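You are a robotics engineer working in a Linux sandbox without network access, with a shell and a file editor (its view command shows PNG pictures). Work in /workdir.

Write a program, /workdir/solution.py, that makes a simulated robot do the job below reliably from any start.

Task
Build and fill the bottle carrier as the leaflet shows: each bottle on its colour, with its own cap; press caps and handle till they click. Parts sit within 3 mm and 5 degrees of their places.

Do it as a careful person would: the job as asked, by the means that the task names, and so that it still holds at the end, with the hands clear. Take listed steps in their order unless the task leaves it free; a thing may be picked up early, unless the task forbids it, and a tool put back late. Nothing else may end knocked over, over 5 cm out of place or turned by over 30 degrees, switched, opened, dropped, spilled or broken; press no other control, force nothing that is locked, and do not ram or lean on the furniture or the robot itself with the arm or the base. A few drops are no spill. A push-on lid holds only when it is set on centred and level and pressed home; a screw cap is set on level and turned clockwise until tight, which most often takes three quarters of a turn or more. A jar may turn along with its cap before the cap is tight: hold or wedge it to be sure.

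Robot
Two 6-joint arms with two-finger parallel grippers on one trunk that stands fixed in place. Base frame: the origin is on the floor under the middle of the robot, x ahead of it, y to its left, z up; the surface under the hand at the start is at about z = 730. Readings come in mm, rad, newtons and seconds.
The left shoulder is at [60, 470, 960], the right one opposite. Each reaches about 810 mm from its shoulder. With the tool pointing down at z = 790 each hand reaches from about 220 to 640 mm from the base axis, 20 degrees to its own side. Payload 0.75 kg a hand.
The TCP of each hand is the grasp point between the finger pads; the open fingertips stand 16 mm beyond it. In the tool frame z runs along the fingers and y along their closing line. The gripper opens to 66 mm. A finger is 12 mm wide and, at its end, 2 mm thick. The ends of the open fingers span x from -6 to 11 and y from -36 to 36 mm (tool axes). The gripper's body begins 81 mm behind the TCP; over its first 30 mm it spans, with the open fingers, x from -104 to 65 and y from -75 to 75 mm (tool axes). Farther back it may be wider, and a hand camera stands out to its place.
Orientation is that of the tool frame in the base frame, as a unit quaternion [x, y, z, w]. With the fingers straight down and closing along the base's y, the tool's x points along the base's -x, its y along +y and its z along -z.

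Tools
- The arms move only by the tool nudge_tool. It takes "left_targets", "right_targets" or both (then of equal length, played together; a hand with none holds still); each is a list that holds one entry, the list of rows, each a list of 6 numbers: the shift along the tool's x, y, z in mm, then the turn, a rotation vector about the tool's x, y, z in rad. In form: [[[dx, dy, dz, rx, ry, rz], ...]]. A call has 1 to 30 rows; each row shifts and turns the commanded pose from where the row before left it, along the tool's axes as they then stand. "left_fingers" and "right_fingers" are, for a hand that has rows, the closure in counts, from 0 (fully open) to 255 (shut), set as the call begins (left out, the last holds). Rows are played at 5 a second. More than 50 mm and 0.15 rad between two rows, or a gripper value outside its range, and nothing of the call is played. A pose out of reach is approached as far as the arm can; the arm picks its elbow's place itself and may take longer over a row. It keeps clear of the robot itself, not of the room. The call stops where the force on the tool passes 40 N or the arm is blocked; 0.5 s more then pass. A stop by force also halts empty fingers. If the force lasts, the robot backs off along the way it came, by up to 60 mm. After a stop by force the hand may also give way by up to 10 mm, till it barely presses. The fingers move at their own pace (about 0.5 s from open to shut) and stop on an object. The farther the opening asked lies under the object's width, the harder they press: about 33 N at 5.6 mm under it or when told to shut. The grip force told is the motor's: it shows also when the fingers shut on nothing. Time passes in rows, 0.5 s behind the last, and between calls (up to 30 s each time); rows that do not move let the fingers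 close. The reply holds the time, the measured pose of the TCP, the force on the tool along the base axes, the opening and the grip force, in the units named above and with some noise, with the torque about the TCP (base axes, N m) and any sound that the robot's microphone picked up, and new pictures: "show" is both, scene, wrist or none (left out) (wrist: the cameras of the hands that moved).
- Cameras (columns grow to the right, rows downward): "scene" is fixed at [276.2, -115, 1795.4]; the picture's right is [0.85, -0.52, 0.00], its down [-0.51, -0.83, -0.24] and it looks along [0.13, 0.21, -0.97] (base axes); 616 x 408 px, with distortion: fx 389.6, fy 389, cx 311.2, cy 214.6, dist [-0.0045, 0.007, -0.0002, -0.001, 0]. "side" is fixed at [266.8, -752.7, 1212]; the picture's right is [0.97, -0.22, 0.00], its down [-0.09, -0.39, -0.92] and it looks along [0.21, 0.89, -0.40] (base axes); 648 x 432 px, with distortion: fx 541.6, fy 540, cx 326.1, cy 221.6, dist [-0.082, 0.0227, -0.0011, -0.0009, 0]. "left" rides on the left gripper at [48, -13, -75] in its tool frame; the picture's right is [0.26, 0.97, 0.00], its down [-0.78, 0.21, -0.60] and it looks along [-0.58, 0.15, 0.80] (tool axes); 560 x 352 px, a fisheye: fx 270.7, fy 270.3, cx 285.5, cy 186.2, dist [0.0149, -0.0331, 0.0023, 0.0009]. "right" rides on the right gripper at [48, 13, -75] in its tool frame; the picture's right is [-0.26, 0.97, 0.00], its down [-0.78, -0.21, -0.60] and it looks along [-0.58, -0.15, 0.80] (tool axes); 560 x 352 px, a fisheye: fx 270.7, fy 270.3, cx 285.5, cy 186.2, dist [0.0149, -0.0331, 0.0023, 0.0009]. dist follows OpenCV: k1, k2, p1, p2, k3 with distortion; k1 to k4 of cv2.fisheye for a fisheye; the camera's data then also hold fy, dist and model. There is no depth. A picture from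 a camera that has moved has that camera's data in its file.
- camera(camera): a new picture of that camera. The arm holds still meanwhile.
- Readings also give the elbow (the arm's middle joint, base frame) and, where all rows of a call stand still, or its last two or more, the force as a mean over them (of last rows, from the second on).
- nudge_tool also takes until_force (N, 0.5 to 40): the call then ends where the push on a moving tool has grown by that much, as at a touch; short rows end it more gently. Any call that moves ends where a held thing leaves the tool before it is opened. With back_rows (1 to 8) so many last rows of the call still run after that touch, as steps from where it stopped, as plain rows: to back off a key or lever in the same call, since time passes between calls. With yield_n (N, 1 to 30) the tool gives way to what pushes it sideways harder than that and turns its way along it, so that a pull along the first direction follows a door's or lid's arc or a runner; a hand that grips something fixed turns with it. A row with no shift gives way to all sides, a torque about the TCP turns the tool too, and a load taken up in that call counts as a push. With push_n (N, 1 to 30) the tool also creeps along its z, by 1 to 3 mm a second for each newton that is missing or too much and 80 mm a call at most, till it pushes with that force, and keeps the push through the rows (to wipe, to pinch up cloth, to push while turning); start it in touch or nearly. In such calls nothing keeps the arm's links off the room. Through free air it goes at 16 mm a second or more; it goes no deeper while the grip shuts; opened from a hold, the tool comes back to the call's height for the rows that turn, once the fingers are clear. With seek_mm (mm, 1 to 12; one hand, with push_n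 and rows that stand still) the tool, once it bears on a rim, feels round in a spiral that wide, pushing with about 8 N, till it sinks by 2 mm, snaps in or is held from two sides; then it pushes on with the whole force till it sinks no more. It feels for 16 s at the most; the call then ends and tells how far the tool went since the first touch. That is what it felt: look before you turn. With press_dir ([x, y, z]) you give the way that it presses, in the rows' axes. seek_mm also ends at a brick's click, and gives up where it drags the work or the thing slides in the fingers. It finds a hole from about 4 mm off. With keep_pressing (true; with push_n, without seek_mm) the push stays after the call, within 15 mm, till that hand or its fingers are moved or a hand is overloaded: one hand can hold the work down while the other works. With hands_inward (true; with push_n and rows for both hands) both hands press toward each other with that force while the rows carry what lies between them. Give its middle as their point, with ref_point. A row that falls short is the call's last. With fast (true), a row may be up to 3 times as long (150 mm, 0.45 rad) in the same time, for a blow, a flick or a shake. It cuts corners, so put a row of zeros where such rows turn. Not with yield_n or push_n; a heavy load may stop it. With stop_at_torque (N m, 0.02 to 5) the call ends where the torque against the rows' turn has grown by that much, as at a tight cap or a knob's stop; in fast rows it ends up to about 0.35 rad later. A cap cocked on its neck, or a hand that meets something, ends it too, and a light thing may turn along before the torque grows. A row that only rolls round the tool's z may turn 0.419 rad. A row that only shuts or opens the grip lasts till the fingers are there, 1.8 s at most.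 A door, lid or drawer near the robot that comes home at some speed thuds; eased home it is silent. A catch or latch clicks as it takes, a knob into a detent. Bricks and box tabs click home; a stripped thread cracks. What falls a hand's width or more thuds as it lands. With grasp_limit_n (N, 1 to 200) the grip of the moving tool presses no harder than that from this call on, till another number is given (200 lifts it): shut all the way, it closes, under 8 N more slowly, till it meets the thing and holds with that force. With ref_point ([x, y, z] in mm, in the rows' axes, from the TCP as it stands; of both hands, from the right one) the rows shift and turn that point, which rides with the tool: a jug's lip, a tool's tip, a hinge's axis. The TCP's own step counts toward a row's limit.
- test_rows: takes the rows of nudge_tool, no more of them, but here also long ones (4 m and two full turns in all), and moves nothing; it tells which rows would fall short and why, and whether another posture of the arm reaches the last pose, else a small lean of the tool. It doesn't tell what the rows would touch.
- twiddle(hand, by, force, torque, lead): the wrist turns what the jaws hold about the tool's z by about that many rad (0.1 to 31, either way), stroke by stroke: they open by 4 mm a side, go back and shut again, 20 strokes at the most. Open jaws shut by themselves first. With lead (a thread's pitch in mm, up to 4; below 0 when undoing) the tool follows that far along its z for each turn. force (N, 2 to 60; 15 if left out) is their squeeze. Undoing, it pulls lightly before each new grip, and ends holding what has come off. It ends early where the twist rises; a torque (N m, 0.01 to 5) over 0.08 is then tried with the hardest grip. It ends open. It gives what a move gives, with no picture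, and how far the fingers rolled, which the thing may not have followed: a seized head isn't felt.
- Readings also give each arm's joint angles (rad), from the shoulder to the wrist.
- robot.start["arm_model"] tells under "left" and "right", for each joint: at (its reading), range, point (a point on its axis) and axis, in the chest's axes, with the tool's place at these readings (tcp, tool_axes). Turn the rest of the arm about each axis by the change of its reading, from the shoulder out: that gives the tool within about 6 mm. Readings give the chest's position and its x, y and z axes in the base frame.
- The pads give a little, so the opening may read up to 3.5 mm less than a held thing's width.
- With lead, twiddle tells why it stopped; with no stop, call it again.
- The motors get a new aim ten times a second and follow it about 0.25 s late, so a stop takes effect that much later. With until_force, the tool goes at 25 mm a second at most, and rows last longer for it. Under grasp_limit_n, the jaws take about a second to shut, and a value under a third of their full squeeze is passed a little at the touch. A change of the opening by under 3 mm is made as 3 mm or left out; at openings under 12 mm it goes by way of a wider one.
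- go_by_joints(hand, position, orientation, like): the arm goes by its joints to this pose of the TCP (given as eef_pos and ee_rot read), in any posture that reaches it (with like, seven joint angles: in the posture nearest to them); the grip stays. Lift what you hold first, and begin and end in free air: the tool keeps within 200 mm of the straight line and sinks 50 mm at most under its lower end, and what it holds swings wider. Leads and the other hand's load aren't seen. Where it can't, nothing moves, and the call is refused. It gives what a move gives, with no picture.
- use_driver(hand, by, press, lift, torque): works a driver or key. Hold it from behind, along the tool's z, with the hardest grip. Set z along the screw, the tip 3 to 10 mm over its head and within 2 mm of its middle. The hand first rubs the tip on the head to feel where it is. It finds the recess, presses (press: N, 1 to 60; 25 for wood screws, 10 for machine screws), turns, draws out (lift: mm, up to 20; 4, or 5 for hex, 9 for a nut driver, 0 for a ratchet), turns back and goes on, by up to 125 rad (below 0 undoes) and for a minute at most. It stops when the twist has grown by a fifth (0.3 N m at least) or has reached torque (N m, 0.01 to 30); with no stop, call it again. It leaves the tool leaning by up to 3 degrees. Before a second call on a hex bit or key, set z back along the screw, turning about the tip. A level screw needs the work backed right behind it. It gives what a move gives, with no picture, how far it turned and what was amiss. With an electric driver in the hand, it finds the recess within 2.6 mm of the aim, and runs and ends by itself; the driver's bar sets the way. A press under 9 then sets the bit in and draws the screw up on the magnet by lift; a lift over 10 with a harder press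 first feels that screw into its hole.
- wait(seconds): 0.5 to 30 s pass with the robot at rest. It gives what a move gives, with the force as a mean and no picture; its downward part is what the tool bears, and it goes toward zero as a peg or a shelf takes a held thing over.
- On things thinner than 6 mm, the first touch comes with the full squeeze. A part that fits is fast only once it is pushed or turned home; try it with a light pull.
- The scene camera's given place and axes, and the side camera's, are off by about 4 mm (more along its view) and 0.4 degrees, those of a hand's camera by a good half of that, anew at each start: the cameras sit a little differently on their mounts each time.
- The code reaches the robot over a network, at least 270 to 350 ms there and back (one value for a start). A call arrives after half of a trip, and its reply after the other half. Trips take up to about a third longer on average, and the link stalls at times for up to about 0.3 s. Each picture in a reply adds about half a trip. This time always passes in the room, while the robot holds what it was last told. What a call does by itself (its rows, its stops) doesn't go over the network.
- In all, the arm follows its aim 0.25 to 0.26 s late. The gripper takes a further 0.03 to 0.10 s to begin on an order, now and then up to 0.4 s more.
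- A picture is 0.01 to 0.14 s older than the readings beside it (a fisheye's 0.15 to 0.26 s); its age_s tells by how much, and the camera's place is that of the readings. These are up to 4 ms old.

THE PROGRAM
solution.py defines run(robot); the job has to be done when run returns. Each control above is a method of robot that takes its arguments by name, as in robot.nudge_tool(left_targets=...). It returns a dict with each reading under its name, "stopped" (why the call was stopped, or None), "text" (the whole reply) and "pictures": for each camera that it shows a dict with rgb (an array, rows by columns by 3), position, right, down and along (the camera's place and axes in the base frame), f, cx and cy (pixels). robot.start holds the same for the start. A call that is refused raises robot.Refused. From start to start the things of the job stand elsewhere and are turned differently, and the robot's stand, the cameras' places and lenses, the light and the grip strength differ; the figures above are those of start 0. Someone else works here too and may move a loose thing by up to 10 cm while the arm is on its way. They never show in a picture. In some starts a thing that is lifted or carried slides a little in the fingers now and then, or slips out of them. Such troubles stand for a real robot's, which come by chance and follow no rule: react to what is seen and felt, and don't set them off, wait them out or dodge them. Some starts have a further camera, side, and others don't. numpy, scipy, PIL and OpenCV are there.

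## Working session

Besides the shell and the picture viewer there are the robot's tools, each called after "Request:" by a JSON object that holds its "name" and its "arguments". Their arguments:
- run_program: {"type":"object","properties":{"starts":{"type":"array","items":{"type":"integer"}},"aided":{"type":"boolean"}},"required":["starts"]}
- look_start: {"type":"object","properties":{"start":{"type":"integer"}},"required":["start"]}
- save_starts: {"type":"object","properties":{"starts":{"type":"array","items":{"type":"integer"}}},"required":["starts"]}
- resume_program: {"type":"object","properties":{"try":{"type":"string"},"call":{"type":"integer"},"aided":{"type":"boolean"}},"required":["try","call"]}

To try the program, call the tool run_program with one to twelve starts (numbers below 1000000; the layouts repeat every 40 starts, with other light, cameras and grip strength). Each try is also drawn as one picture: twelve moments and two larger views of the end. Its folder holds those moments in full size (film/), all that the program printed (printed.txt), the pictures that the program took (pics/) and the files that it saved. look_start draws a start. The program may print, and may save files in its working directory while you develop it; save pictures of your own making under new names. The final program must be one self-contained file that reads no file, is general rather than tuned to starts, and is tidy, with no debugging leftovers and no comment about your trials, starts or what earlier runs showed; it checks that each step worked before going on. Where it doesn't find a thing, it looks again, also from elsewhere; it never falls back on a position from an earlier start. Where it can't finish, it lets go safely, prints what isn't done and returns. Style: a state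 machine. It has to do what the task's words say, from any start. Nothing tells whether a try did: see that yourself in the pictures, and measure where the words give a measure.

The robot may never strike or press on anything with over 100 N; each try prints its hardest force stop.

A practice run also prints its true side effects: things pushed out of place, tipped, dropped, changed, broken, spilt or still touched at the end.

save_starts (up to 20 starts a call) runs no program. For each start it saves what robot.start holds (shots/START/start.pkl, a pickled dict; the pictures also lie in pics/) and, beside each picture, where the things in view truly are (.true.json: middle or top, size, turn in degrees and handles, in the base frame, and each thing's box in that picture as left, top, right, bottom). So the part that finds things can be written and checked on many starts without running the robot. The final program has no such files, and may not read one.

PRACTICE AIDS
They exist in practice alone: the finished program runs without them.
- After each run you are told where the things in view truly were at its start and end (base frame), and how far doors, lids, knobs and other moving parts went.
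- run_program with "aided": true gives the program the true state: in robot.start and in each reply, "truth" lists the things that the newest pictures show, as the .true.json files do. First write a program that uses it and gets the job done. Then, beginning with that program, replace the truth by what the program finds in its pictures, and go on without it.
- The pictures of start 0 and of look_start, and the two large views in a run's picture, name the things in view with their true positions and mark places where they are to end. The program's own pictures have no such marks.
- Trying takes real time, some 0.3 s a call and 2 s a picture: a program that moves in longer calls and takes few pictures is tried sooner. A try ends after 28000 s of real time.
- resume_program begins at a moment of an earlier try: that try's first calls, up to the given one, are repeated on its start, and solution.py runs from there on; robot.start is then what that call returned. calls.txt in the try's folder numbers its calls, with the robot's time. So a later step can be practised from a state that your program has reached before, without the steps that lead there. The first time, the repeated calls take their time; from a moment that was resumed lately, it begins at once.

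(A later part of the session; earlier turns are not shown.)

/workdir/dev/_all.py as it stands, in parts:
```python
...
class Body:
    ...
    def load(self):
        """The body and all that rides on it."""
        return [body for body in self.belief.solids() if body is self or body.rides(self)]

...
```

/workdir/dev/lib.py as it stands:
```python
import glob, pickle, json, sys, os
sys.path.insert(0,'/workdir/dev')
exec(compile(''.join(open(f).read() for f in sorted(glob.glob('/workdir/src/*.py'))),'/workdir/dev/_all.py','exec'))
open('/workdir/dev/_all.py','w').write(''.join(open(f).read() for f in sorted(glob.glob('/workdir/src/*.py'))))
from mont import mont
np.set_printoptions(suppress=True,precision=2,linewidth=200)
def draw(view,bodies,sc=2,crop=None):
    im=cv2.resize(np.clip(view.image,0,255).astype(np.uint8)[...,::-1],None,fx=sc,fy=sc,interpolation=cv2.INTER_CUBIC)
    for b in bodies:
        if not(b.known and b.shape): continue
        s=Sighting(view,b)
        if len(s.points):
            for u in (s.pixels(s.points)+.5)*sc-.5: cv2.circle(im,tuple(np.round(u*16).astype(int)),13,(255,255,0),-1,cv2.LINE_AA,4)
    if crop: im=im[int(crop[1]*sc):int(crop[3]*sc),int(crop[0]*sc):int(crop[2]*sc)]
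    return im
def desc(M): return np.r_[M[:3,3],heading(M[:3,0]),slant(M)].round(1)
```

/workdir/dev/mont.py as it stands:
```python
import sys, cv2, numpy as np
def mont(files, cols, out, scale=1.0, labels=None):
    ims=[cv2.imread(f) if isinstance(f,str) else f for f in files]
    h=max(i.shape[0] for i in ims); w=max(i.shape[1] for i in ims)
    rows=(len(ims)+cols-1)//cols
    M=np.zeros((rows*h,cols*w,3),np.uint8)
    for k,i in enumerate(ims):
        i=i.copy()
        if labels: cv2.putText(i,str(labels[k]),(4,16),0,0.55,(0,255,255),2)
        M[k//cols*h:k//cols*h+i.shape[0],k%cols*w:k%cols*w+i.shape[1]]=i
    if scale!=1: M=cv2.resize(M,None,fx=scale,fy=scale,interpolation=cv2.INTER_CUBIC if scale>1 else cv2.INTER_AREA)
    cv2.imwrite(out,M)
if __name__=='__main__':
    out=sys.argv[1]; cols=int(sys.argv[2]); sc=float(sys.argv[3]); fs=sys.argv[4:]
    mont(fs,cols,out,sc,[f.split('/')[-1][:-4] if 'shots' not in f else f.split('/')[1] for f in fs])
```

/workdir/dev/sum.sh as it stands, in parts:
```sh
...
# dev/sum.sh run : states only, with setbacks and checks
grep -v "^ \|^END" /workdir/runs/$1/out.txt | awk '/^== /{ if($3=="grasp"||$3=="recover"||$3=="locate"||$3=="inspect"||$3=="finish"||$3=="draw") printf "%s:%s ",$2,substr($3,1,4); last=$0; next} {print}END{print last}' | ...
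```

Request:
{"name": "run_program", "arguments": {"starts": [23,24,26,27,29,30,31,32,33,34], "aided": true}}

```text
start 23: the program ran to its end; ended at 511 s after 170 calls; force stops 0; side effects: none; picture: runs/030_start23/film.png
truly, at the start (base frame, mm): plywood carrier base middle [497.0, 48.0, 755.0], turned -159.0 degrees; long divider middle [535.0, -244.0, 766.0], turned -97.0 degrees; short divider middle [486.0, -192.0, 766.0], turned -97.0 degrees; short divider middle [431.0, -186.0, 766.0], turned -97.0 degrees; picnic name plate middle [441.0, -311.0, 765.0], turned -97.0 degrees; red juice bottle middle [525.0, 325.0, 789.0], turned -90.0 degrees; orange juice bottle middle [602.0, 401.0, 789.0], turned -90.0 degrees; yellow juice bottle middle [525.0, 249.0, 789.0], turned -90.0 degrees; green juice bottle middle [602.0, 249.0, 789.0], turned -90.0 degrees; blue juice bottle middle [525.0, 401.0, 789.0], turned -90.0 degrees; purple juice bottle middle [602.0, 325.0, 789.0], turned -90.0 degrees; red juice cap middle [463.0, 237.0, 744.0], turned -90.0 degrees; orange juice cap middle [306.0, 311.0, 738.0], turned 7.0 degrees; yellow juice cap middle [428.0, 401.0, 744.0], turned 22.0 degrees; green juice cap middle [382.0, 475.0, 738.0], turned 100.0 degrees; blue juice cap middle [463.0, 307.0, 744.0], turned -90.0 degrees
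truly, at the end (base frame, mm): plywood carrier base middle [309.0, 23.0, 755.0], turned -91.0 degrees; long divider middle [314.0, 24.0, 767.0], turned -91.0 degrees; short divider middle [468.0, -177.0, 766.0], turned -106.0 degrees; short divider middle [431.0, -186.0, 766.0], turned -97.0 degrees; picnic name plate middle [441.0, -311.0, 765.0], turned -97.0 degrees; red juice bottle middle [525.0, 325.0, 789.0], turned -90.0 degrees; orange juice bottle middle [602.0, 401.0, 789.0], turned -90.0 degrees; yellow juice bottle middle [525.0, 249.0, 789.0], turned -90.0 degrees; green juice bottle middle [602.0, 249.0, 789.0], turned -90.0 degrees; blue juice bottle middle [525.0, 401.0, 789.0], turned -90.0 degrees; purple juice bottle middle [602.0, 325.0, 789.0], turned -90.0 degrees; red juice cap middle [463.0, 237.0, 744.0], turned -90.0 degrees; orange juice cap middle [306.0, 311.0, 738.0], turned 7.0 degrees; yellow juice cap middle [428.0, 401.0, 744.0], turned 22.0 degrees; green juice cap middle [382.0, 475.0, 738.0], turned 100.0 degrees; blue juice cap middle [463.0, 307.0, 744.0], turned -90.0 degrees

start 24: the program ran to its end; ended at 530 s after 164 calls; force stops 0; side effects: bc left is still touched; picture: runs/030_start24/film.png
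truly, at the start (base frame, mm): plywood carrier base middle [463.0, 98.0, 755.0], turned 162.0 degrees; long divider middle [585.0, -189.0, 766.0], turned -93.0 degrees; short divider middle [532.0, -141.0, 766.0], turned -93.0 degrees; short divider middle [477.0, -139.0, 766.0], turned -93.0 degrees; picnic name plate middle [496.0, -263.0, 765.0], turned -93.0 degrees; red juice bottle middle [575.0, 375.0, 789.0], turned -90.0 degrees; orange juice bottle middle [652.0, 451.0, 789.0], turned -90.0 degrees; yellow juice bottle middle [575.0, 299.0, 789.0], turned -90.0 degrees; green juice bottle middle [652.0, 299.0, 789.0], turned -90.0 degrees; blue juice bottle middle [575.0, 451.0, 789.0], turned -90.0 degrees; purple juice bottle middle [652.0, 375.0, 789.0], turned -90.0 degrees; red juice cap middle [513.0, 287.0, 744.0], turned -90.0 degrees; orange juice cap middle [321.0, 320.0, 738.0], turned -124.0 degrees; yellow juice cap middle [513.0, 427.0, 744.0], turned -90.0 degrees; green juice cap middle [424.0, 523.0, 738.0], turned 117.0 degrees; blue juice cap middle [513.0, 357.0, 744.0], turned -90.0 degrees
truly, at the end (base frame, mm): plywood carrier base middle [313.0, 36.0, 755.0], turned 94.0 degrees; long divider middle [508.0, -72.0, 773.0], turned -88.0 degrees; short divider middle [532.0, -141.0, 766.0], turned -93.0 degrees; short divider middle [477.0, -139.0, 766.0], turned -93.0 degrees; picnic name plate middle [496.0, -263.0, 765.0], turned -93.0 degrees; red juice bottle middle [575.0, 375.0, 789.0], turned -90.0 degrees; orange juice bottle middle [652.0, 451.0, 789.0], turned -90.0 degrees; yellow juice bottle middle [575.0, 299.0, 789.0], turned -90.0 degrees; green juice bottle middle [652.0, 299.0, 789.0], turned -90.0 degrees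; blue juice bottle middle [575.0, 451.0, 789.0], turned -90.0 degrees; purple juice bottle middle [652.0, 375.0, 789.0], turned -90.0 degrees; red juice cap middle [513.0, 287.0, 744.0], turned -90.0 degrees; orange juice cap middle [321.0, 320.0, 738.0], turned -124.0 degrees; yellow juice cap middle [513.0, 427.0, 744.0], turned -90.0 degrees; green juice cap middle [424.0, 523.0, 738.0], turned 117.0 degrees; blue juice cap middle [513.0, 357.0, 744.0], turned -90.0 degrees

start 26: the program ran to its end; ended at 370 s after 143 calls; force stops 0; side effects: none; picture: runs/030_start26/film.png
truly, at the start (base frame, mm): plywood carrier base middle [566.0, 88.0, 755.0], turned 0.0 degrees; long divider middle [575.0, -183.0, 766.0], turned -106.0 degrees; short divider middle [535.0, -125.0, 766.0], turned -106.0 degrees; short divider middle [482.0, -109.0, 766.0], turned -106.0 degrees; picnic name plate middle [472.0, -234.0, 765.0], turned -106.0 degrees; red juice bottle middle [579.0, 367.0, 789.0], turned -90.0 degrees; orange juice bottle middle [656.0, 443.0, 789.0], turned -90.0 degrees; yellow juice bottle middle [579.0, 291.0, 789.0], turned -90.0 degrees; green juice bottle middle [656.0, 291.0, 789.0], turned -90.0 degrees; blue juice bottle middle [579.0, 443.0, 789.0], turned -90.0 degrees; purple juice bottle middle [656.0, 367.0, 789.0], turned -90.0 degrees; red juice cap middle [443.0, 525.0, 738.0], turned -37.0 degrees; orange juice cap middle [469.0, 314.0, 744.0], turned -90.0 degrees; yellow juice cap middle [517.0, 419.0, 744.0], turned -90.0 degrees; green juice cap middle [469.0, 454.0, 744.0], turned -90.0 degrees; blue juice cap middle [517.0, 349.0, 744.0], turned -90.0 degrees
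truly, at the end (base frame, mm): plywood carrier base middle [322.0, 29.0, 755.0], turned 89.0 degrees; long divider middle [318.0, 29.0, 767.0], turned -90.0 degrees; short divider middle [510.0, -160.0, 766.0], turned -123.0 degrees; short divider middle [482.0, -109.0, 766.0], turned -106.0 degrees; picnic name plate middle [469.0, -239.0, 766.0], turned -107.0 degrees; red juice bottle middle [579.0, 367.0, 789.0], turned -90.0 degrees; orange juice bottle middle [656.0, 443.0, 789.0], turned -90.0 degrees; yellow juice bottle middle [579.0, 291.0, 789.0], turned -90.0 degrees; green juice bottle middle [656.0, 291.0, 789.0], turned -90.0 degrees; blue juice bottle middle [579.0, 443.0, 789.0], turned -90.0 degrees; purple juice bottle middle [656.0, 367.0, 789.0], turned -90.0 degrees; red juice cap middle [443.0, 525.0, 738.0], turned -37.0 degrees; orange juice cap middle [469.0, 314.0, 744.0], turned -90.0 degrees; yellow juice cap middle [517.0, 419.0, 744.0], turned -90.0 degrees; green juice cap middle [469.0, 454.0, 744.0], turned -90.0 degrees; blue juice cap middle [517.0, 349.0, 744.0], turned -90.0 degrees
Traceback (most recent call last):
  File "solution.py", line 2419, in run
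    job.step()
    ~~~~~~~~^^
  File "solution.py", line 1582, in step
    self.state = getattr(self, self.state)()
                 ~~~~~~~~~~~~~~~~~~~~~~~~~^^
  File "solution.py", line 2279, in locate
    if there or self.examine(part):
                ~~~~~~~~~~~~^^^^^^
  File "solution.py", line 1695, in examine
    if (self.track(part, [view], part.shake) or 0) > 0.7 if hits else self.rummage(part, view, target, 40):
                                                                      ~~~~~~~~~~~~^^^^^^^^^^^^^^^^^^^^^^^^
  File "solution.py", line 1684, in rummage
    found = self.best_of(part, poses, fit)
  File "solution.py", line 1646, in best_of
    if (merit := fit(pose)) > best[0]:
                 ~~~^^^^^^
  File "solution.py", line 1679, in fit
    return (quality - 0.7) * search.evidence() ** 0.5 if quality > 0.72 else 0
                             ~~~~~~~~~~~~~~~^^
  File "solution.py", line 1534, in evidence
    free = sample(self.unexplained, sighting.pixels(sighting.points)[None])
  File "solution.py", line 565, in sample
    return cv2.remap(image, pixels.astype(np.float32), None, method)
           ~~~~~~~~~^^^^^^^^^^^^^^^^^^^^^^^^^^^^^^^^^^^^^^^^^^^^^^^^
cv2.error: OpenCV(4.12.0) /io/opencv/modules/imgproc/src/imgwarp.cpp:1703: error: (-215:Assertion failed) !_map1.empty() in function 'remap'

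start 27: the program ran to its end; ended at 527 s after 157 calls; force stops 0; side effects: none; picture: runs/030_start27/film.png
truly, at the start (base frame, mm): plywood carrier base middle [470.0, -5.0, 755.0], turned -165.0 degrees; long divider middle [526.0, -262.0, 766.0], turned -89.0 degrees; short divider middle [471.0, -217.0, 766.0], turned -89.0 degrees; short divider middle [416.0, -218.0, 766.0], turned -89.0 degrees; picnic name plate middle [442.0, -341.0, 765.0], turned -89.0 degrees; red juice bottle middle [525.0, 275.0, 789.0], turned -90.0 degrees; orange juice bottle middle [602.0, 351.0, 789.0], turned -90.0 degrees; yellow juice bottle middle [525.0, 199.0, 789.0], turned -90.0 degrees; green juice bottle middle [602.0, 199.0, 789.0], turned -90.0 degrees; blue juice bottle middle [525.0, 351.0, 789.0], turned -90.0 degrees; purple juice bottle middle [602.0, 275.0, 789.0], turned -90.0 degrees; red juice cap middle [463.0, 187.0, 744.0], turned -90.0 degrees; orange juice cap middle [414.0, 198.0, 744.0], turned 92.0 degrees; yellow juice cap middle [372.0, 422.0, 738.0], turned 159.0 degrees; green juice cap middle [415.0, 363.0, 744.0], turned -90.0 degrees; blue juice cap middle [463.0, 257.0, 744.0], turned -90.0 degrees
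truly, at the end (base frame, mm): plywood carrier base middle [311.0, 24.0, 755.0], turned -92.0 degrees; long divider middle [500.0, -168.0, 772.0], turned -87.0 degrees; short divider middle [471.0, -217.0, 766.0], turned -89.0 degrees; short divider middle [416.0, -218.0, 766.0], turned -89.0 degrees; picnic name plate middle [443.0, -341.0, 765.0], turned -89.0 degrees; red juice bottle middle [525.0, 275.0, 789.0], turned -90.0 degrees; orange juice bottle middle [602.0, 351.0, 789.0], turned -90.0 degrees; yellow juice bottle middle [525.0, 199.0, 789.0], turned -90.0 degrees; green juice bottle middle [602.0, 199.0, 789.0], turned -90.0 degrees; blue juice bottle middle [525.0, 351.0, 789.0], turned -90.0 degrees; purple juice bottle middle [602.0, 275.0, 789.0], turned -90.0 degrees; red juice cap middle [463.0, 187.0, 744.0], turned -90.0 degrees; orange juice cap middle [414.0, 198.0, 744.0], turned 92.0 degrees; yellow juice cap middle [372.0, 422.0, 738.0], turned 159.0 degrees; green juice cap middle [415.0, 363.0, 744.0], turned -90.0 degrees; blue juice cap middle [463.0, 257.0, 744.0], turned -90.0 degrees

start 29: the program ran to its end; ended at 722 s after 344 calls; force stops 0; side effects: bc plate is still touched; picture: runs/030_start29/film.png
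truly, at the start (base frame, mm): plywood carrier base middle [558.0, 5.0, 755.0], turned -162.0 degrees; long divider middle [569.0, -284.0, 766.0], turned -92.0 degrees; short divider middle [516.0, -237.0, 766.0], turned -92.0 degrees; short divider middle [461.0, -235.0, 766.0], turned -92.0 degrees; picnic name plate middle [481.0, -359.0, 765.0], turned -92.0 degrees; red juice bottle middle [580.0, 275.0, 789.0], turned -91.0 degrees; orange juice bottle middle [659.0, 349.0, 789.0], turned -91.0 degrees; yellow juice bottle middle [579.0, 199.0, 789.0], turned -91.0 degrees; green juice bottle middle [656.0, 197.0, 789.0], turned -91.0 degrees; blue juice bottle middle [582.0, 351.0, 789.0], turned -91.0 degrees; purple juice bottle middle [657.0, 273.0, 789.0], turned -91.0 degrees; red juice cap middle [516.0, 188.0, 744.0], turned -91.0 degrees; orange juice cap middle [328.0, 202.0, 738.0], turned -177.0 degrees; yellow juice cap middle [520.0, 328.0, 744.0], turned -91.0 degrees; green juice cap middle [472.0, 365.0, 744.0], turned -91.0 degrees; blue juice cap middle [518.0, 258.0, 744.0], turned -91.0 degrees
truly, at the end (base frame, mm): plywood carrier base middle [306.0, 21.0, 755.0], turned -92.0 degrees; long divider middle [310.0, 22.0, 767.0], turned -92.0 degrees; short divider middle [311.0, 54.0, 767.0], turned 178.0 degrees; short divider middle [309.0, -11.0, 767.0], turned 178.0 degrees; picnic name plate middle [228.0, 20.0, 808.0], turned 88.0 degrees; red juice bottle middle [580.0, 275.0, 789.0], turned -91.0 degrees; orange juice bottle middle [659.0, 349.0, 789.0], turned -91.0 degrees; yellow juice bottle middle [579.0, 199.0, 789.0], turned -91.0 degrees; green juice bottle middle [656.0, 197.0, 789.0], turned -91.0 degrees;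 blue juice bottle middle [582.0, 351.0, 789.0], turned -91.0 degrees; purple juice bottle middle [657.0, 273.0, 789.0], turned -91.0 degrees; red juice cap middle [516.0, 188.0, 744.0], turned -91.0 degrees; orange juice cap middle [328.0, 202.0, 738.0], turned -177.0 degrees; yellow juice cap middle [520.0, 328.0, 744.0], turned -91.0 degrees; green juice cap middle [472.0, 365.0, 744.0], turned -91.0 degrees; blue juice cap middle [518.0, 258.0, 744.0], turned -91.0 degrees

start 30: the program ran to its end; ended at 504 s after 140 calls; force stops 0; side effects: none; picture: runs/030_start30/film.png
truly, at the start (base frame, mm): plywood carrier base middle [536.0, -43.0, 755.0], turned 169.0 degrees; long divider middle [530.0, -285.0, 766.0], turned -90.0 degrees; short divider middle [475.0, -240.0, 766.0], turned -90.0 degrees; short divider middle [420.0, -240.0, 766.0], turned -90.0 degrees; picnic name plate middle [445.0, -363.0, 765.0], turned -90.0 degrees; red juice bottle middle [543.0, 277.0, 789.0], turned -90.0 degrees; orange juice bottle middle [619.0, 354.0, 789.0], turned -90.0 degrees; yellow juice bottle middle [544.0, 201.0, 789.0], turned -90.0 degrees; green juice bottle middle [621.0, 202.0, 789.0], turned -90.0 degrees; blue juice bottle middle [542.0, 353.0, 789.0], turned -90.0 degrees; purple juice bottle middle [620.0, 278.0, 789.0], turned -90.0 degrees; red juice cap middle [482.0, 189.0, 744.0], turned -90.0 degrees; orange juice cap middle [347.0, 145.0, 738.0], turned 59.0 degrees; yellow juice cap middle [481.0, 329.0, 744.0], turned -90.0 degrees; green juice cap middle [432.0, 364.0, 744.0], turned -90.0 degrees; blue juice cap middle [481.0, 259.0, 744.0], turned -90.0 degrees
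truly, at the end (base frame, mm): plywood carrier base middle [318.0, -1.0, 755.0], turned 90.0 degrees; long divider middle [412.0, -49.0, 760.0], turned -88.0 degrees; short divider middle [475.0, -240.0, 766.0], turned -90.0 degrees; short divider middle [420.0, -240.0, 766.0], turned -90.0 degrees; picnic name plate middle [445.0, -363.0, 765.0], turned -90.0 degrees; red juice bottle middle [543.0, 277.0, 789.0], turned -90.0 degrees; orange juice bottle middle [619.0, 354.0, 789.0], turned -90.0 degrees; yellow juice bottle middle [544.0, 201.0, 789.0], turned -90.0 degrees; green juice bottle middle [621.0, 202.0, 789.0], turned -90.0 degrees; blue juice bottle middle [542.0, 353.0, 789.0], turned -90.0 degrees; purple juice bottle middle [620.0, 278.0, 789.0], turned -90.0 degrees; red juice cap middle [482.0, 189.0, 744.0], turned -90.0 degrees; orange juice cap middle [347.0, 145.0, 738.0], turned 59.0 degrees; yellow juice cap middle [481.0, 329.0, 744.0], turned -90.0 degrees; green juice cap middle [432.0, 364.0, 744.0], turned -90.0 degrees; blue juice cap middle [481.0, 259.0, 744.0], turned -90.0 degrees

start 31: the program ran to its end; ended at 226 s after 93 calls; force stops 0; side effects: none; picture: runs/030_start31/film.png
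truly, at the start (base frame, mm): plywood carrier base middle [512.0, 22.0, 755.0], turned 171.0 degrees; long divider middle [521.0, -285.0, 766.0], turned -91.0 degrees; short divider middle [466.0, -239.0, 766.0], turned -91.0 degrees; short divider middle [411.0, -238.0, 766.0], turned -91.0 degrees; picnic name plate middle [434.0, -362.0, 765.0], turned -91.0 degrees; red juice bottle middle [545.0, 294.0, 789.0], turned -88.0 degrees; orange juice bottle middle [620.0, 373.0, 789.0], turned -88.0 degrees; yellow juice bottle middle [548.0, 218.0, 789.0], turned -88.0 degrees; green juice bottle middle [625.0, 221.0, 789.0], turned -88.0 degrees; blue juice bottle middle [543.0, 370.0, 789.0], turned -88.0 degrees; purple juice bottle middle [622.0, 297.0, 789.0], turned -88.0 degrees; red juice cap middle [487.0, 204.0, 744.0], turned -88.0 degrees; orange juice cap middle [300.0, 151.0, 738.0], turned -34.0 degrees; yellow juice cap middle [482.0, 344.0, 744.0], turned -88.0 degrees; green juice cap middle [423.0, 354.0, 744.0], turned -171.0 degrees; blue juice cap middle [484.0, 274.0, 744.0], turned -88.0 degrees
truly, at the end (base frame, mm): plywood carrier base middle [312.0, -8.0, 755.0], turned 91.0 degrees; long divider middle [554.0, -286.0, 748.0], turned -91.0 degrees; short divider middle [466.0, -239.0, 766.0], turned -91.0 degrees; short divider middle [411.0, -238.0, 766.0], turned -91.0 degrees; picnic name plate middle [434.0, -362.0, 765.0], turned -91.0 degrees; red juice bottle middle [545.0, 294.0, 789.0], turned -88.0 degrees; orange juice bottle middle [620.0, 373.0, 789.0], turned -88.0 degrees; yellow juice bottle middle [548.0, 218.0, 789.0], turned -88.0 degrees; green juice bottle middle [625.0, 221.0, 789.0], turned -88.0 degrees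; blue juice bottle middle [543.0, 370.0, 789.0], turned -88.0 degrees; purple juice bottle middle [622.0, 297.0, 789.0], turned -88.0 degrees; red juice cap middle [487.0, 204.0, 744.0], turned -88.0 degrees; orange juice cap middle [300.0, 151.0, 738.0], turned -34.0 degrees; yellow juice cap middle [482.0, 344.0, 744.0], turned -88.0 degrees; green juice cap middle [423.0, 354.0, 744.0], turned -171.0 degrees; blue juice cap middle [484.0, 274.0, 744.0], turned -88.0 degrees

start 32: the program ran to its end; ended at 533 s after 159 calls; force stops 0; side effects: none; picture: runs/030_start32/film.png
truly, at the start (base frame, mm): plywood carrier base middle [541.0, 59.0, 755.0], turned 84.0 degrees; long divider middle [571.0, -230.0, 766.0], turned -96.0 degrees; short divider middle [521.0, -179.0, 766.0], turned -96.0 degrees; short divider middle [466.0, -173.0, 766.0], turned -96.0 degrees; picnic name plate middle [478.0, -298.0, 765.0], turned -96.0 degrees; red juice bottle middle [575.0, 325.0, 789.0], turned -90.0 degrees; orange juice bottle middle [652.0, 401.0, 789.0], turned -90.0 degrees; yellow juice bottle middle [527.0, 236.0, 789.0], turned 5.0 degrees; green juice bottle middle [652.0, 249.0, 789.0], turned -90.0 degrees; blue juice bottle middle [575.0, 401.0, 789.0], turned -90.0 degrees; purple juice bottle middle [652.0, 325.0, 789.0], turned -90.0 degrees; red juice cap middle [464.0, 353.0, 744.0], turned 88.0 degrees; orange juice cap middle [384.0, 309.0, 738.0], turned -139.0 degrees; yellow juice cap middle [513.0, 377.0, 744.0], turned -90.0 degrees; green juice cap middle [465.0, 413.0, 744.0], turned -90.0 degrees; blue juice cap middle [513.0, 307.0, 744.0], turned -90.0 degrees
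truly, at the end (base frame, mm): plywood carrier base middle [315.0, 29.0, 755.0], turned 93.0 degrees; long divider middle [419.0, -14.0, 760.0], turned -87.0 degrees; short divider middle [521.0, -179.0, 766.0], turned -96.0 degrees; short divider middle [466.0, -173.0, 766.0], turned -96.0 degrees; picnic name plate middle [478.0, -298.0, 765.0], turned -96.0 degrees; red juice bottle middle [575.0, 325.0, 789.0], turned -90.0 degrees; orange juice bottle middle [652.0, 401.0, 789.0], turned -90.0 degrees; yellow juice bottle middle [527.0, 236.0, 789.0], turned 5.0 degrees; green juice bottle middle [652.0, 249.0, 789.0], turned -90.0 degrees; blue juice bottle middle [575.0, 401.0, 789.0], turned -90.0 degrees; purple juice bottle middle [652.0, 325.0, 789.0], turned -90.0 degrees; red juice cap middle [464.0, 353.0, 744.0], turned 88.0 degrees; orange juice cap middle [384.0, 309.0, 738.0], turned -139.0 degrees; yellow juice cap middle [513.0, 377.0, 744.0], turned -90.0 degrees; green juice cap middle [465.0, 413.0, 744.0], turned -90.0 degrees; blue juice cap middle [513.0, 307.0, 744.0], turned -90.0 degrees

start 33: the program ran to its end; ended at 492 s after 261 calls; force stops 0; side effects: none; picture: runs/030_start33/film.png
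truly, at the start (base frame, mm): plywood carrier base middle [523.0, -1.0, 755.0], turned -22.0 degrees; long divider middle [574.0, -273.0, 766.0], turned -84.0 degrees; short divider middle [515.0, -235.0, 766.0], turned -84.0 degrees; short divider middle [460.0, -241.0, 766.0], turned -84.0 degrees; picnic name plate middle [499.0, -360.0, 765.0], turned -84.0 degrees; red juice bottle middle [575.0, 275.0, 789.0], turned -90.0 degrees; orange juice bottle middle [652.0, 351.0, 789.0], turned -90.0 degrees; yellow juice bottle middle [575.0, 199.0, 789.0], turned -90.0 degrees; green juice bottle middle [652.0, 199.0, 789.0], turned -90.0 degrees; blue juice bottle middle [575.0, 351.0, 789.0], turned -90.0 degrees; purple juice bottle middle [652.0, 275.0, 789.0], turned -90.0 degrees; red juice cap middle [513.0, 187.0, 744.0], turned -90.0 degrees; orange juice cap middle [335.0, 229.0, 738.0], turned 44.0 degrees; yellow juice cap middle [513.0, 327.0, 744.0], turned -90.0 degrees; green juice cap middle [437.0, 415.0, 738.0], turned -78.0 degrees; blue juice cap middle [513.0, 257.0, 744.0], turned -90.0 degrees
truly, at the end (base frame, mm): plywood carrier base middle [305.0, 34.0, 755.0], turned -90.0 degrees; long divider middle [309.0, 35.0, 767.0], turned -90.0 degrees; short divider middle [310.0, 67.0, 767.0], turned 180.0 degrees; short divider middle [309.0, 2.0, 767.0], turned 180.0 degrees; picnic name plate middle [235.0, 35.0, 771.0], turned -90.0 degrees; red juice bottle middle [575.0, 275.0, 789.0], turned -90.0 degrees; orange juice bottle middle [652.0, 351.0, 789.0], turned -90.0 degrees; yellow juice bottle middle [575.0, 199.0, 789.0], turned -90.0 degrees; green juice bottle middle [652.0, 199.0, 789.0], turned -90.0 degrees; blue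 juice bottle middle [575.0, 351.0, 789.0], turned -90.0 degrees; purple juice bottle middle [652.0, 275.0, 789.0], turned -90.0 degrees; red juice cap middle [513.0, 187.0, 744.0], turned -90.0 degrees; orange juice cap middle [335.0, 229.0, 738.0], turned 44.0 degrees; yellow juice cap middle [513.0, 327.0, 744.0], turned -90.0 degrees; green juice cap middle [437.0, 415.0, 738.0], turned -78.0 degrees; blue juice cap middle [513.0, 257.0, 744.0], turned -90.0 degrees

start 34: the program ran to its end; ended at 238 s after 93 calls; force stops 0; side effects: none; picture: runs/030_start34/film.png
truly, at the start (base frame, mm): plywood carrier base middle [532.0, 96.0, 755.0], turned -99.0 degrees; long divider middle [580.0, -185.0, 766.0], turned -90.0 degrees; short divider middle [525.0, -140.0, 766.0], turned -90.0 degrees; short divider middle [470.0, -140.0, 766.0], turned -90.0 degrees; picnic name plate middle [495.0, -263.0, 765.0], turned -90.0 degrees; red juice bottle middle [575.0, 375.0, 789.0], turned -90.0 degrees; orange juice bottle middle [652.0, 451.0, 789.0], turned -90.0 degrees; yellow juice bottle middle [575.0, 299.0, 789.0], turned -90.0 degrees; green juice bottle middle [652.0, 299.0, 789.0], turned -90.0 degrees; blue juice bottle middle [575.0, 451.0, 789.0], turned -90.0 degrees; purple juice bottle middle [652.0, 375.0, 789.0], turned -90.0 degrees; red juice cap middle [513.0, 287.0, 744.0], turned -90.0 degrees; orange juice cap middle [341.0, 256.0, 738.0], turned 160.0 degrees; yellow juice cap middle [513.0, 427.0, 744.0], turned -90.0 degrees; green juice cap middle [465.0, 463.0, 744.0], turned -90.0 degrees; blue juice cap middle [513.0, 357.0, 744.0], turned -90.0 degrees
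truly, at the end (base frame, mm): plywood carrier base middle [315.0, 31.0, 755.0], turned -86.0 degrees; long divider middle [548.0, -156.0, 759.0], turned -90.0 degrees; short divider middle [524.0, -140.0, 767.0], turned -90.0 degrees; short divider middle [470.0, -140.0, 766.0], turned -90.0 degrees; picnic name plate middle [495.0, -263.0, 765.0], turned -90.0 degrees; red juice bottle middle [575.0, 375.0, 789.0], turned -90.0 degrees; orange juice bottle middle [652.0, 451.0, 789.0], turned -90.0 degrees; yellow juice bottle middle [575.0, 299.0, 789.0], turned -90.0 degrees; green juice bottle middle [652.0, 299.0, 789.0], turned -90.0 degrees; blue juice bottle middle [575.0, 451.0, 789.0], turned -90.0 degrees; purple juice bottle middle [652.0, 375.0, 789.0], turned -90.0 degrees; red juice cap middle [513.0, 287.0, 744.0], turned -90.0 degrees; orange juice cap middle [341.0, 256.0, 738.0], turned 160.0 degrees; yellow juice cap middle [513.0, 427.0, 744.0], turned -90.0 degrees; green juice cap middle [465.0, 463.0, 744.0], turned -90.0 degrees; blue juice cap middle [513.0, 357.0, 744.0], turned -90.0 degrees
```

```bash
cd /workdir; cat > dev/st.sh <<'E'
#!/bin/bash
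# dev/st.sh run [from]: states in one line, with setbacks
grep -v "^   [^T]\|^   TXT\|^END\|^CHECK\|^      " /workdir/runs/$1/out.txt | awk -v a=${2:-0} '/^== /{n=$2} n>=a' | awk '/^== /{ if($3~/grasp|locate|hand_over|put_down|abandon|finish|inspect/) printf "%s:%s %s; ",$2,$3,($4~/^t=/?"":substr($4,1,3)); next} {printf "<%s> ",substr($0,1,130)} END{print ""}' | sed 's/  */ /g'
E
chmod +x dev/st.sh; for s in 23 24 26 27 29 30 31 32 33 34; do echo "# $s"; dev/st.sh 030_start$s 60; done
```

```text
# 23
61:grasp lon; 93:grasp sho; <EMULATED DROP short divider [ 465. -175. 882.] 8 35> < TRUTH [('short divider', [468.0, -177.0, 766.0], 0), ('short divider', [431.0, -186.0, 766.0], 0)]> <carry: emulated slip> 111:locate sho; 170:abandon sho; 170:finish sho; <not done: short divider, short divider, name plate, red bottle, orange bottle, yellow bottle, green bottle, blue bottle, purple bo> 
# 24
61:grasp lon; <EMULATED DROP long divider [ 510. -158. 890.] 13 33> < TRUTH [('long divider', [508.0, -72.0, 773.0], 5)]> <carry: emulated slip> 77:locate lon; 130:grasp lon; <grasp: the long divider is not as it was seen> 135:locate lon; <choose: no room to take the long divider> 138:locate lon; <choose: no room to take the long divider> 142:locate lon; <choose: no room to take the long divider> 146:locate lon; 152:grasp lon; <grasp: something is in the way of the left hand> 
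# 26
68:grasp lon; 102:grasp sho; <EMULATED DROP short divider [ 513. -125. 880.] 5 24> < TRUTH [('short divider', [510.0, -160.0, 766.0], 0), ('short divider', [482.0, -109.0, 766.0], 0)]> <carry: emulated slip> 122:locate sho; <Traceback (most recent call last):> < File "solution.py", line 2419, in run> < File "solution.py", line 1582, in step> < File "solution.py", line 2279, in locate> < File "solution.py", line 1695, in examine> < File "solution.py", line 1684, in rummage> < File "solution.py", line 1646, in best_of> < File "solution.py", line 1679, in fit> < File "solution.py", line 1534, in evidence> < File "solution.py", line 565, in sample> <cv2.error: OpenCV(4.12.0) /io/opencv/modules/imgproc/src/imgwarp.cpp:1703: error: (-215:Assertion failed) !_map1.empty() in functi> <> 
# 27
70:grasp lon; <EMULATED DROP long divider [ 498. -241. 910.] 11 36> < TRUTH [('long divider', [500.0, -168.0, 772.0], 4)]> <carry: emulated slip> 88:locate lon; 157:abandon lon; 157:finish lon; <not done: long divider, short divider, short divider, name plate, red bottle, orange bottle, yellow bottle, green bottle, blue bot> 
# 29
62:grasp lon; 99:grasp sho; <EMULATED DROP short divider [ 472. -150. 870.] 13 34> < TRUTH [('short divider', [431.0, -114.0, 742.0], 93), ('short divider', [461.0, -235.0, 766.0], 0)]> <carry: emulated slip> 119:locate sho; 126:grasp sho; 136:hand_over sho; 172:grasp sho; <EMULATED DROP short divider [ 424. -114. 893.] 12 24> < TRUTH [('short divider', [311.0, 53.0, 767.0], 0), ('short divider', [400.0, -137.0, 760.0], 0)]> <carry: emulated slip> 190:locate sho; 208:grasp sho; 239:grasp nam; <EMULATED DROP name plate [ 462. -241. 897.] 9 25> < TRUTH [('picnic name plate', [434.0, -39.0, 732.0], 90)]> <carry: emulated slip> 255:locate nam; 265:grasp nam; 278:hand_over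 nam; <hand_over: the name plate cannot change hands> 279:hand_over nam; <hand_over: the name plate cannot change hands> 280:hand_over nam; <hand_over: the name plate cannot change hands> 281:put_down nam; 287:locate nam; 289:grasp nam; 299:hand_over nam; <insert: something is in the way of the left hand> <insert: the left arm fell short> 
# 30
61:grasp lon; <EMULATED DROP long divider [ 415. -137. 910.] 23 36> < TRUTH [('long divider', [412.0, -49.0, 760.0], 0)]> <carry: emulated slip> 78:locate lon; 140:abandon lon; 140:finish lon; <not done: long divider, short divider, short divider, name plate, red bottle, orange bottle, yellow bottle, green bottle, blue bot> 
# 31
61:grasp lon; <EMULATED DROP long divider [ 519. -359. 862.] 3 34> < TRUTH [('long divider', [554.0, -286.0, 748.0], 107)]> <carry: emulated slip> 78:locate lon; <choose: no room to take the long divider> 85:locate lon; <choose: no room to take the long divider> 87:locate lon; <choose: no room to take the long divider> 89:locate lon; <choose: no room to take the long divider> 91:locate lon; <choose: no room to take the long divider> 
# 32
61:grasp lon; <EMULATED DROP long divider [ 422. -101. 908.] 21 33> < TRUTH [('long divider', [419.0, -14.0, 760.0], 0)]> <carry: emulated slip> 78:locate lon; 159:abandon lon; 159:finish lon; <not done: long divider, short divider, short divider, name plate, red bottle, orange bottle, yellow bottle, green bottle, blue bot> 
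# 33
80:grasp lon; <EMULATED DROP long divider [ 513. -160. 902.] 19 44> < TRUTH [('long divider', [459.0, -50.0, 732.0], 90)]> <carry: emulated slip> 97:locate lon; 104:grasp lon; 113:hand_over lon; 160:grasp sho; 195:grasp sho; 229:grasp nam; 
# 34
60:grasp lon; <EMULATED DROP long divider [ 562. -235. 882.] 6 33> < TRUTH [('long divider', [548.0, -156.0, 759.0], 45)]> <carry: emulated slip> 76:locate lon; <choose: no room to take the long divider> 85:locate lon; <choose: no room to take the long divider> 87:locate lon; <choose: no room to take the long divider> 89:locate lon; <choose: no room to take the long divider> 91:locate lon; <choose: no room to take the long divider> 
```

```bash
cd /workdir/dev; export OMP_NUM_THREADS=1; cp set.pkl set29.pkl; python mkset.py 030 > /tmp/s.txt; python - <<'E'
from ck import *
S=pickle.load(open('set.pkl','rb')); from collections import defaultdict
D=defaultdict(list)
for k,s in enumerate(S): D[s[0][-2:],s[3],s[5]].append(f'{k}:{s[2]}/{s[6]}')
for k,v in D.items(): print(k,' '.join(v))
E
cd ..; ls runs/030_start30/ov | tail -28 | tr '\n' ' '; cd dev; python mont.py /tmp/m.png 4 .56 $(ls ../runs/030_start30/ov/*.jpg | tail -28 | head -12)
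```

```text
('23', 'short divider', 0) 0:114/317 1:116/306 2:128/443 3:140/372 4:144/327 5:150/357 6:163/446
('24', 'long divider', 5) 7:80/328 8:91/406 9:95/271 10:97/262 11:100/448 12:104/369 13:106/294 14:114/377 15:140/480
('26', 'short divider', 0) 16:125/318 17:127/292 18:141/455
('27', 'long divider', 4) 19:91/325 20:105/449 21:108/253 22:110/260 23:116/301 24:118/305 25:120/382 26:122/257 27:124/258 28:128/329 29:145/464 30:147/405 31:154/364 32:156/397
('29', 'short divider', 93) 33:122/339 34:124/228 35:126/228
('29', 'short divider', 0) 36:193/313 37:195/302 38:200/329 39:204/228 40:206/229 41:208/225
('29', 'name plate', 90) 42:259/400 43:263/196 44:265/193
('30', 'long divider', 0) 45:85/420 46:91/311 47:95/254 48:97/257 49:99/252 50:108/362 51:110/379 52:114/331 53:116/289 54:118/390 55:137/420
('31', 'long divider', 107) 56:81/354 57:83/256 58:85/256 59:87/330 60:89/330 61:91/331 62:93/331
('32', 'long divider', 0) 63:87/335 64:92/404 65:97/463 66:107/353 67:113/379 68:115/305 69:117/303 70:121/337 71:125/374 72:132/301 73:134/410
('33', 'long divider', 90) 74:100/365 75:102/287 76:104/285
('34', 'long divider', 45) 77:79/332 78:83/259 79:85/257 80:87/323 81:89/323 82:91/322 83:93/322
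0057r.jpg 0059r.jpg 0061r.jpg 0066r.jpg 0068r.jpg 0081r.jpg 0083r.jpg 0085r.jpg 0087r.jpg 0091l.jpg 0095r.jpg 0097r.jpg 0099r.jpg 0102l.jpg 0104l.jpg 0108l.jpg 0110l.jpg 0114r.jpg 0116r.jpg 0118r.jpg 0120r.jpg 0123l.jpg 0125l.jpg 0129r.jpg 0132r.jpg 0134r.jpg 0137r.jpg 0139r.jpg 
```

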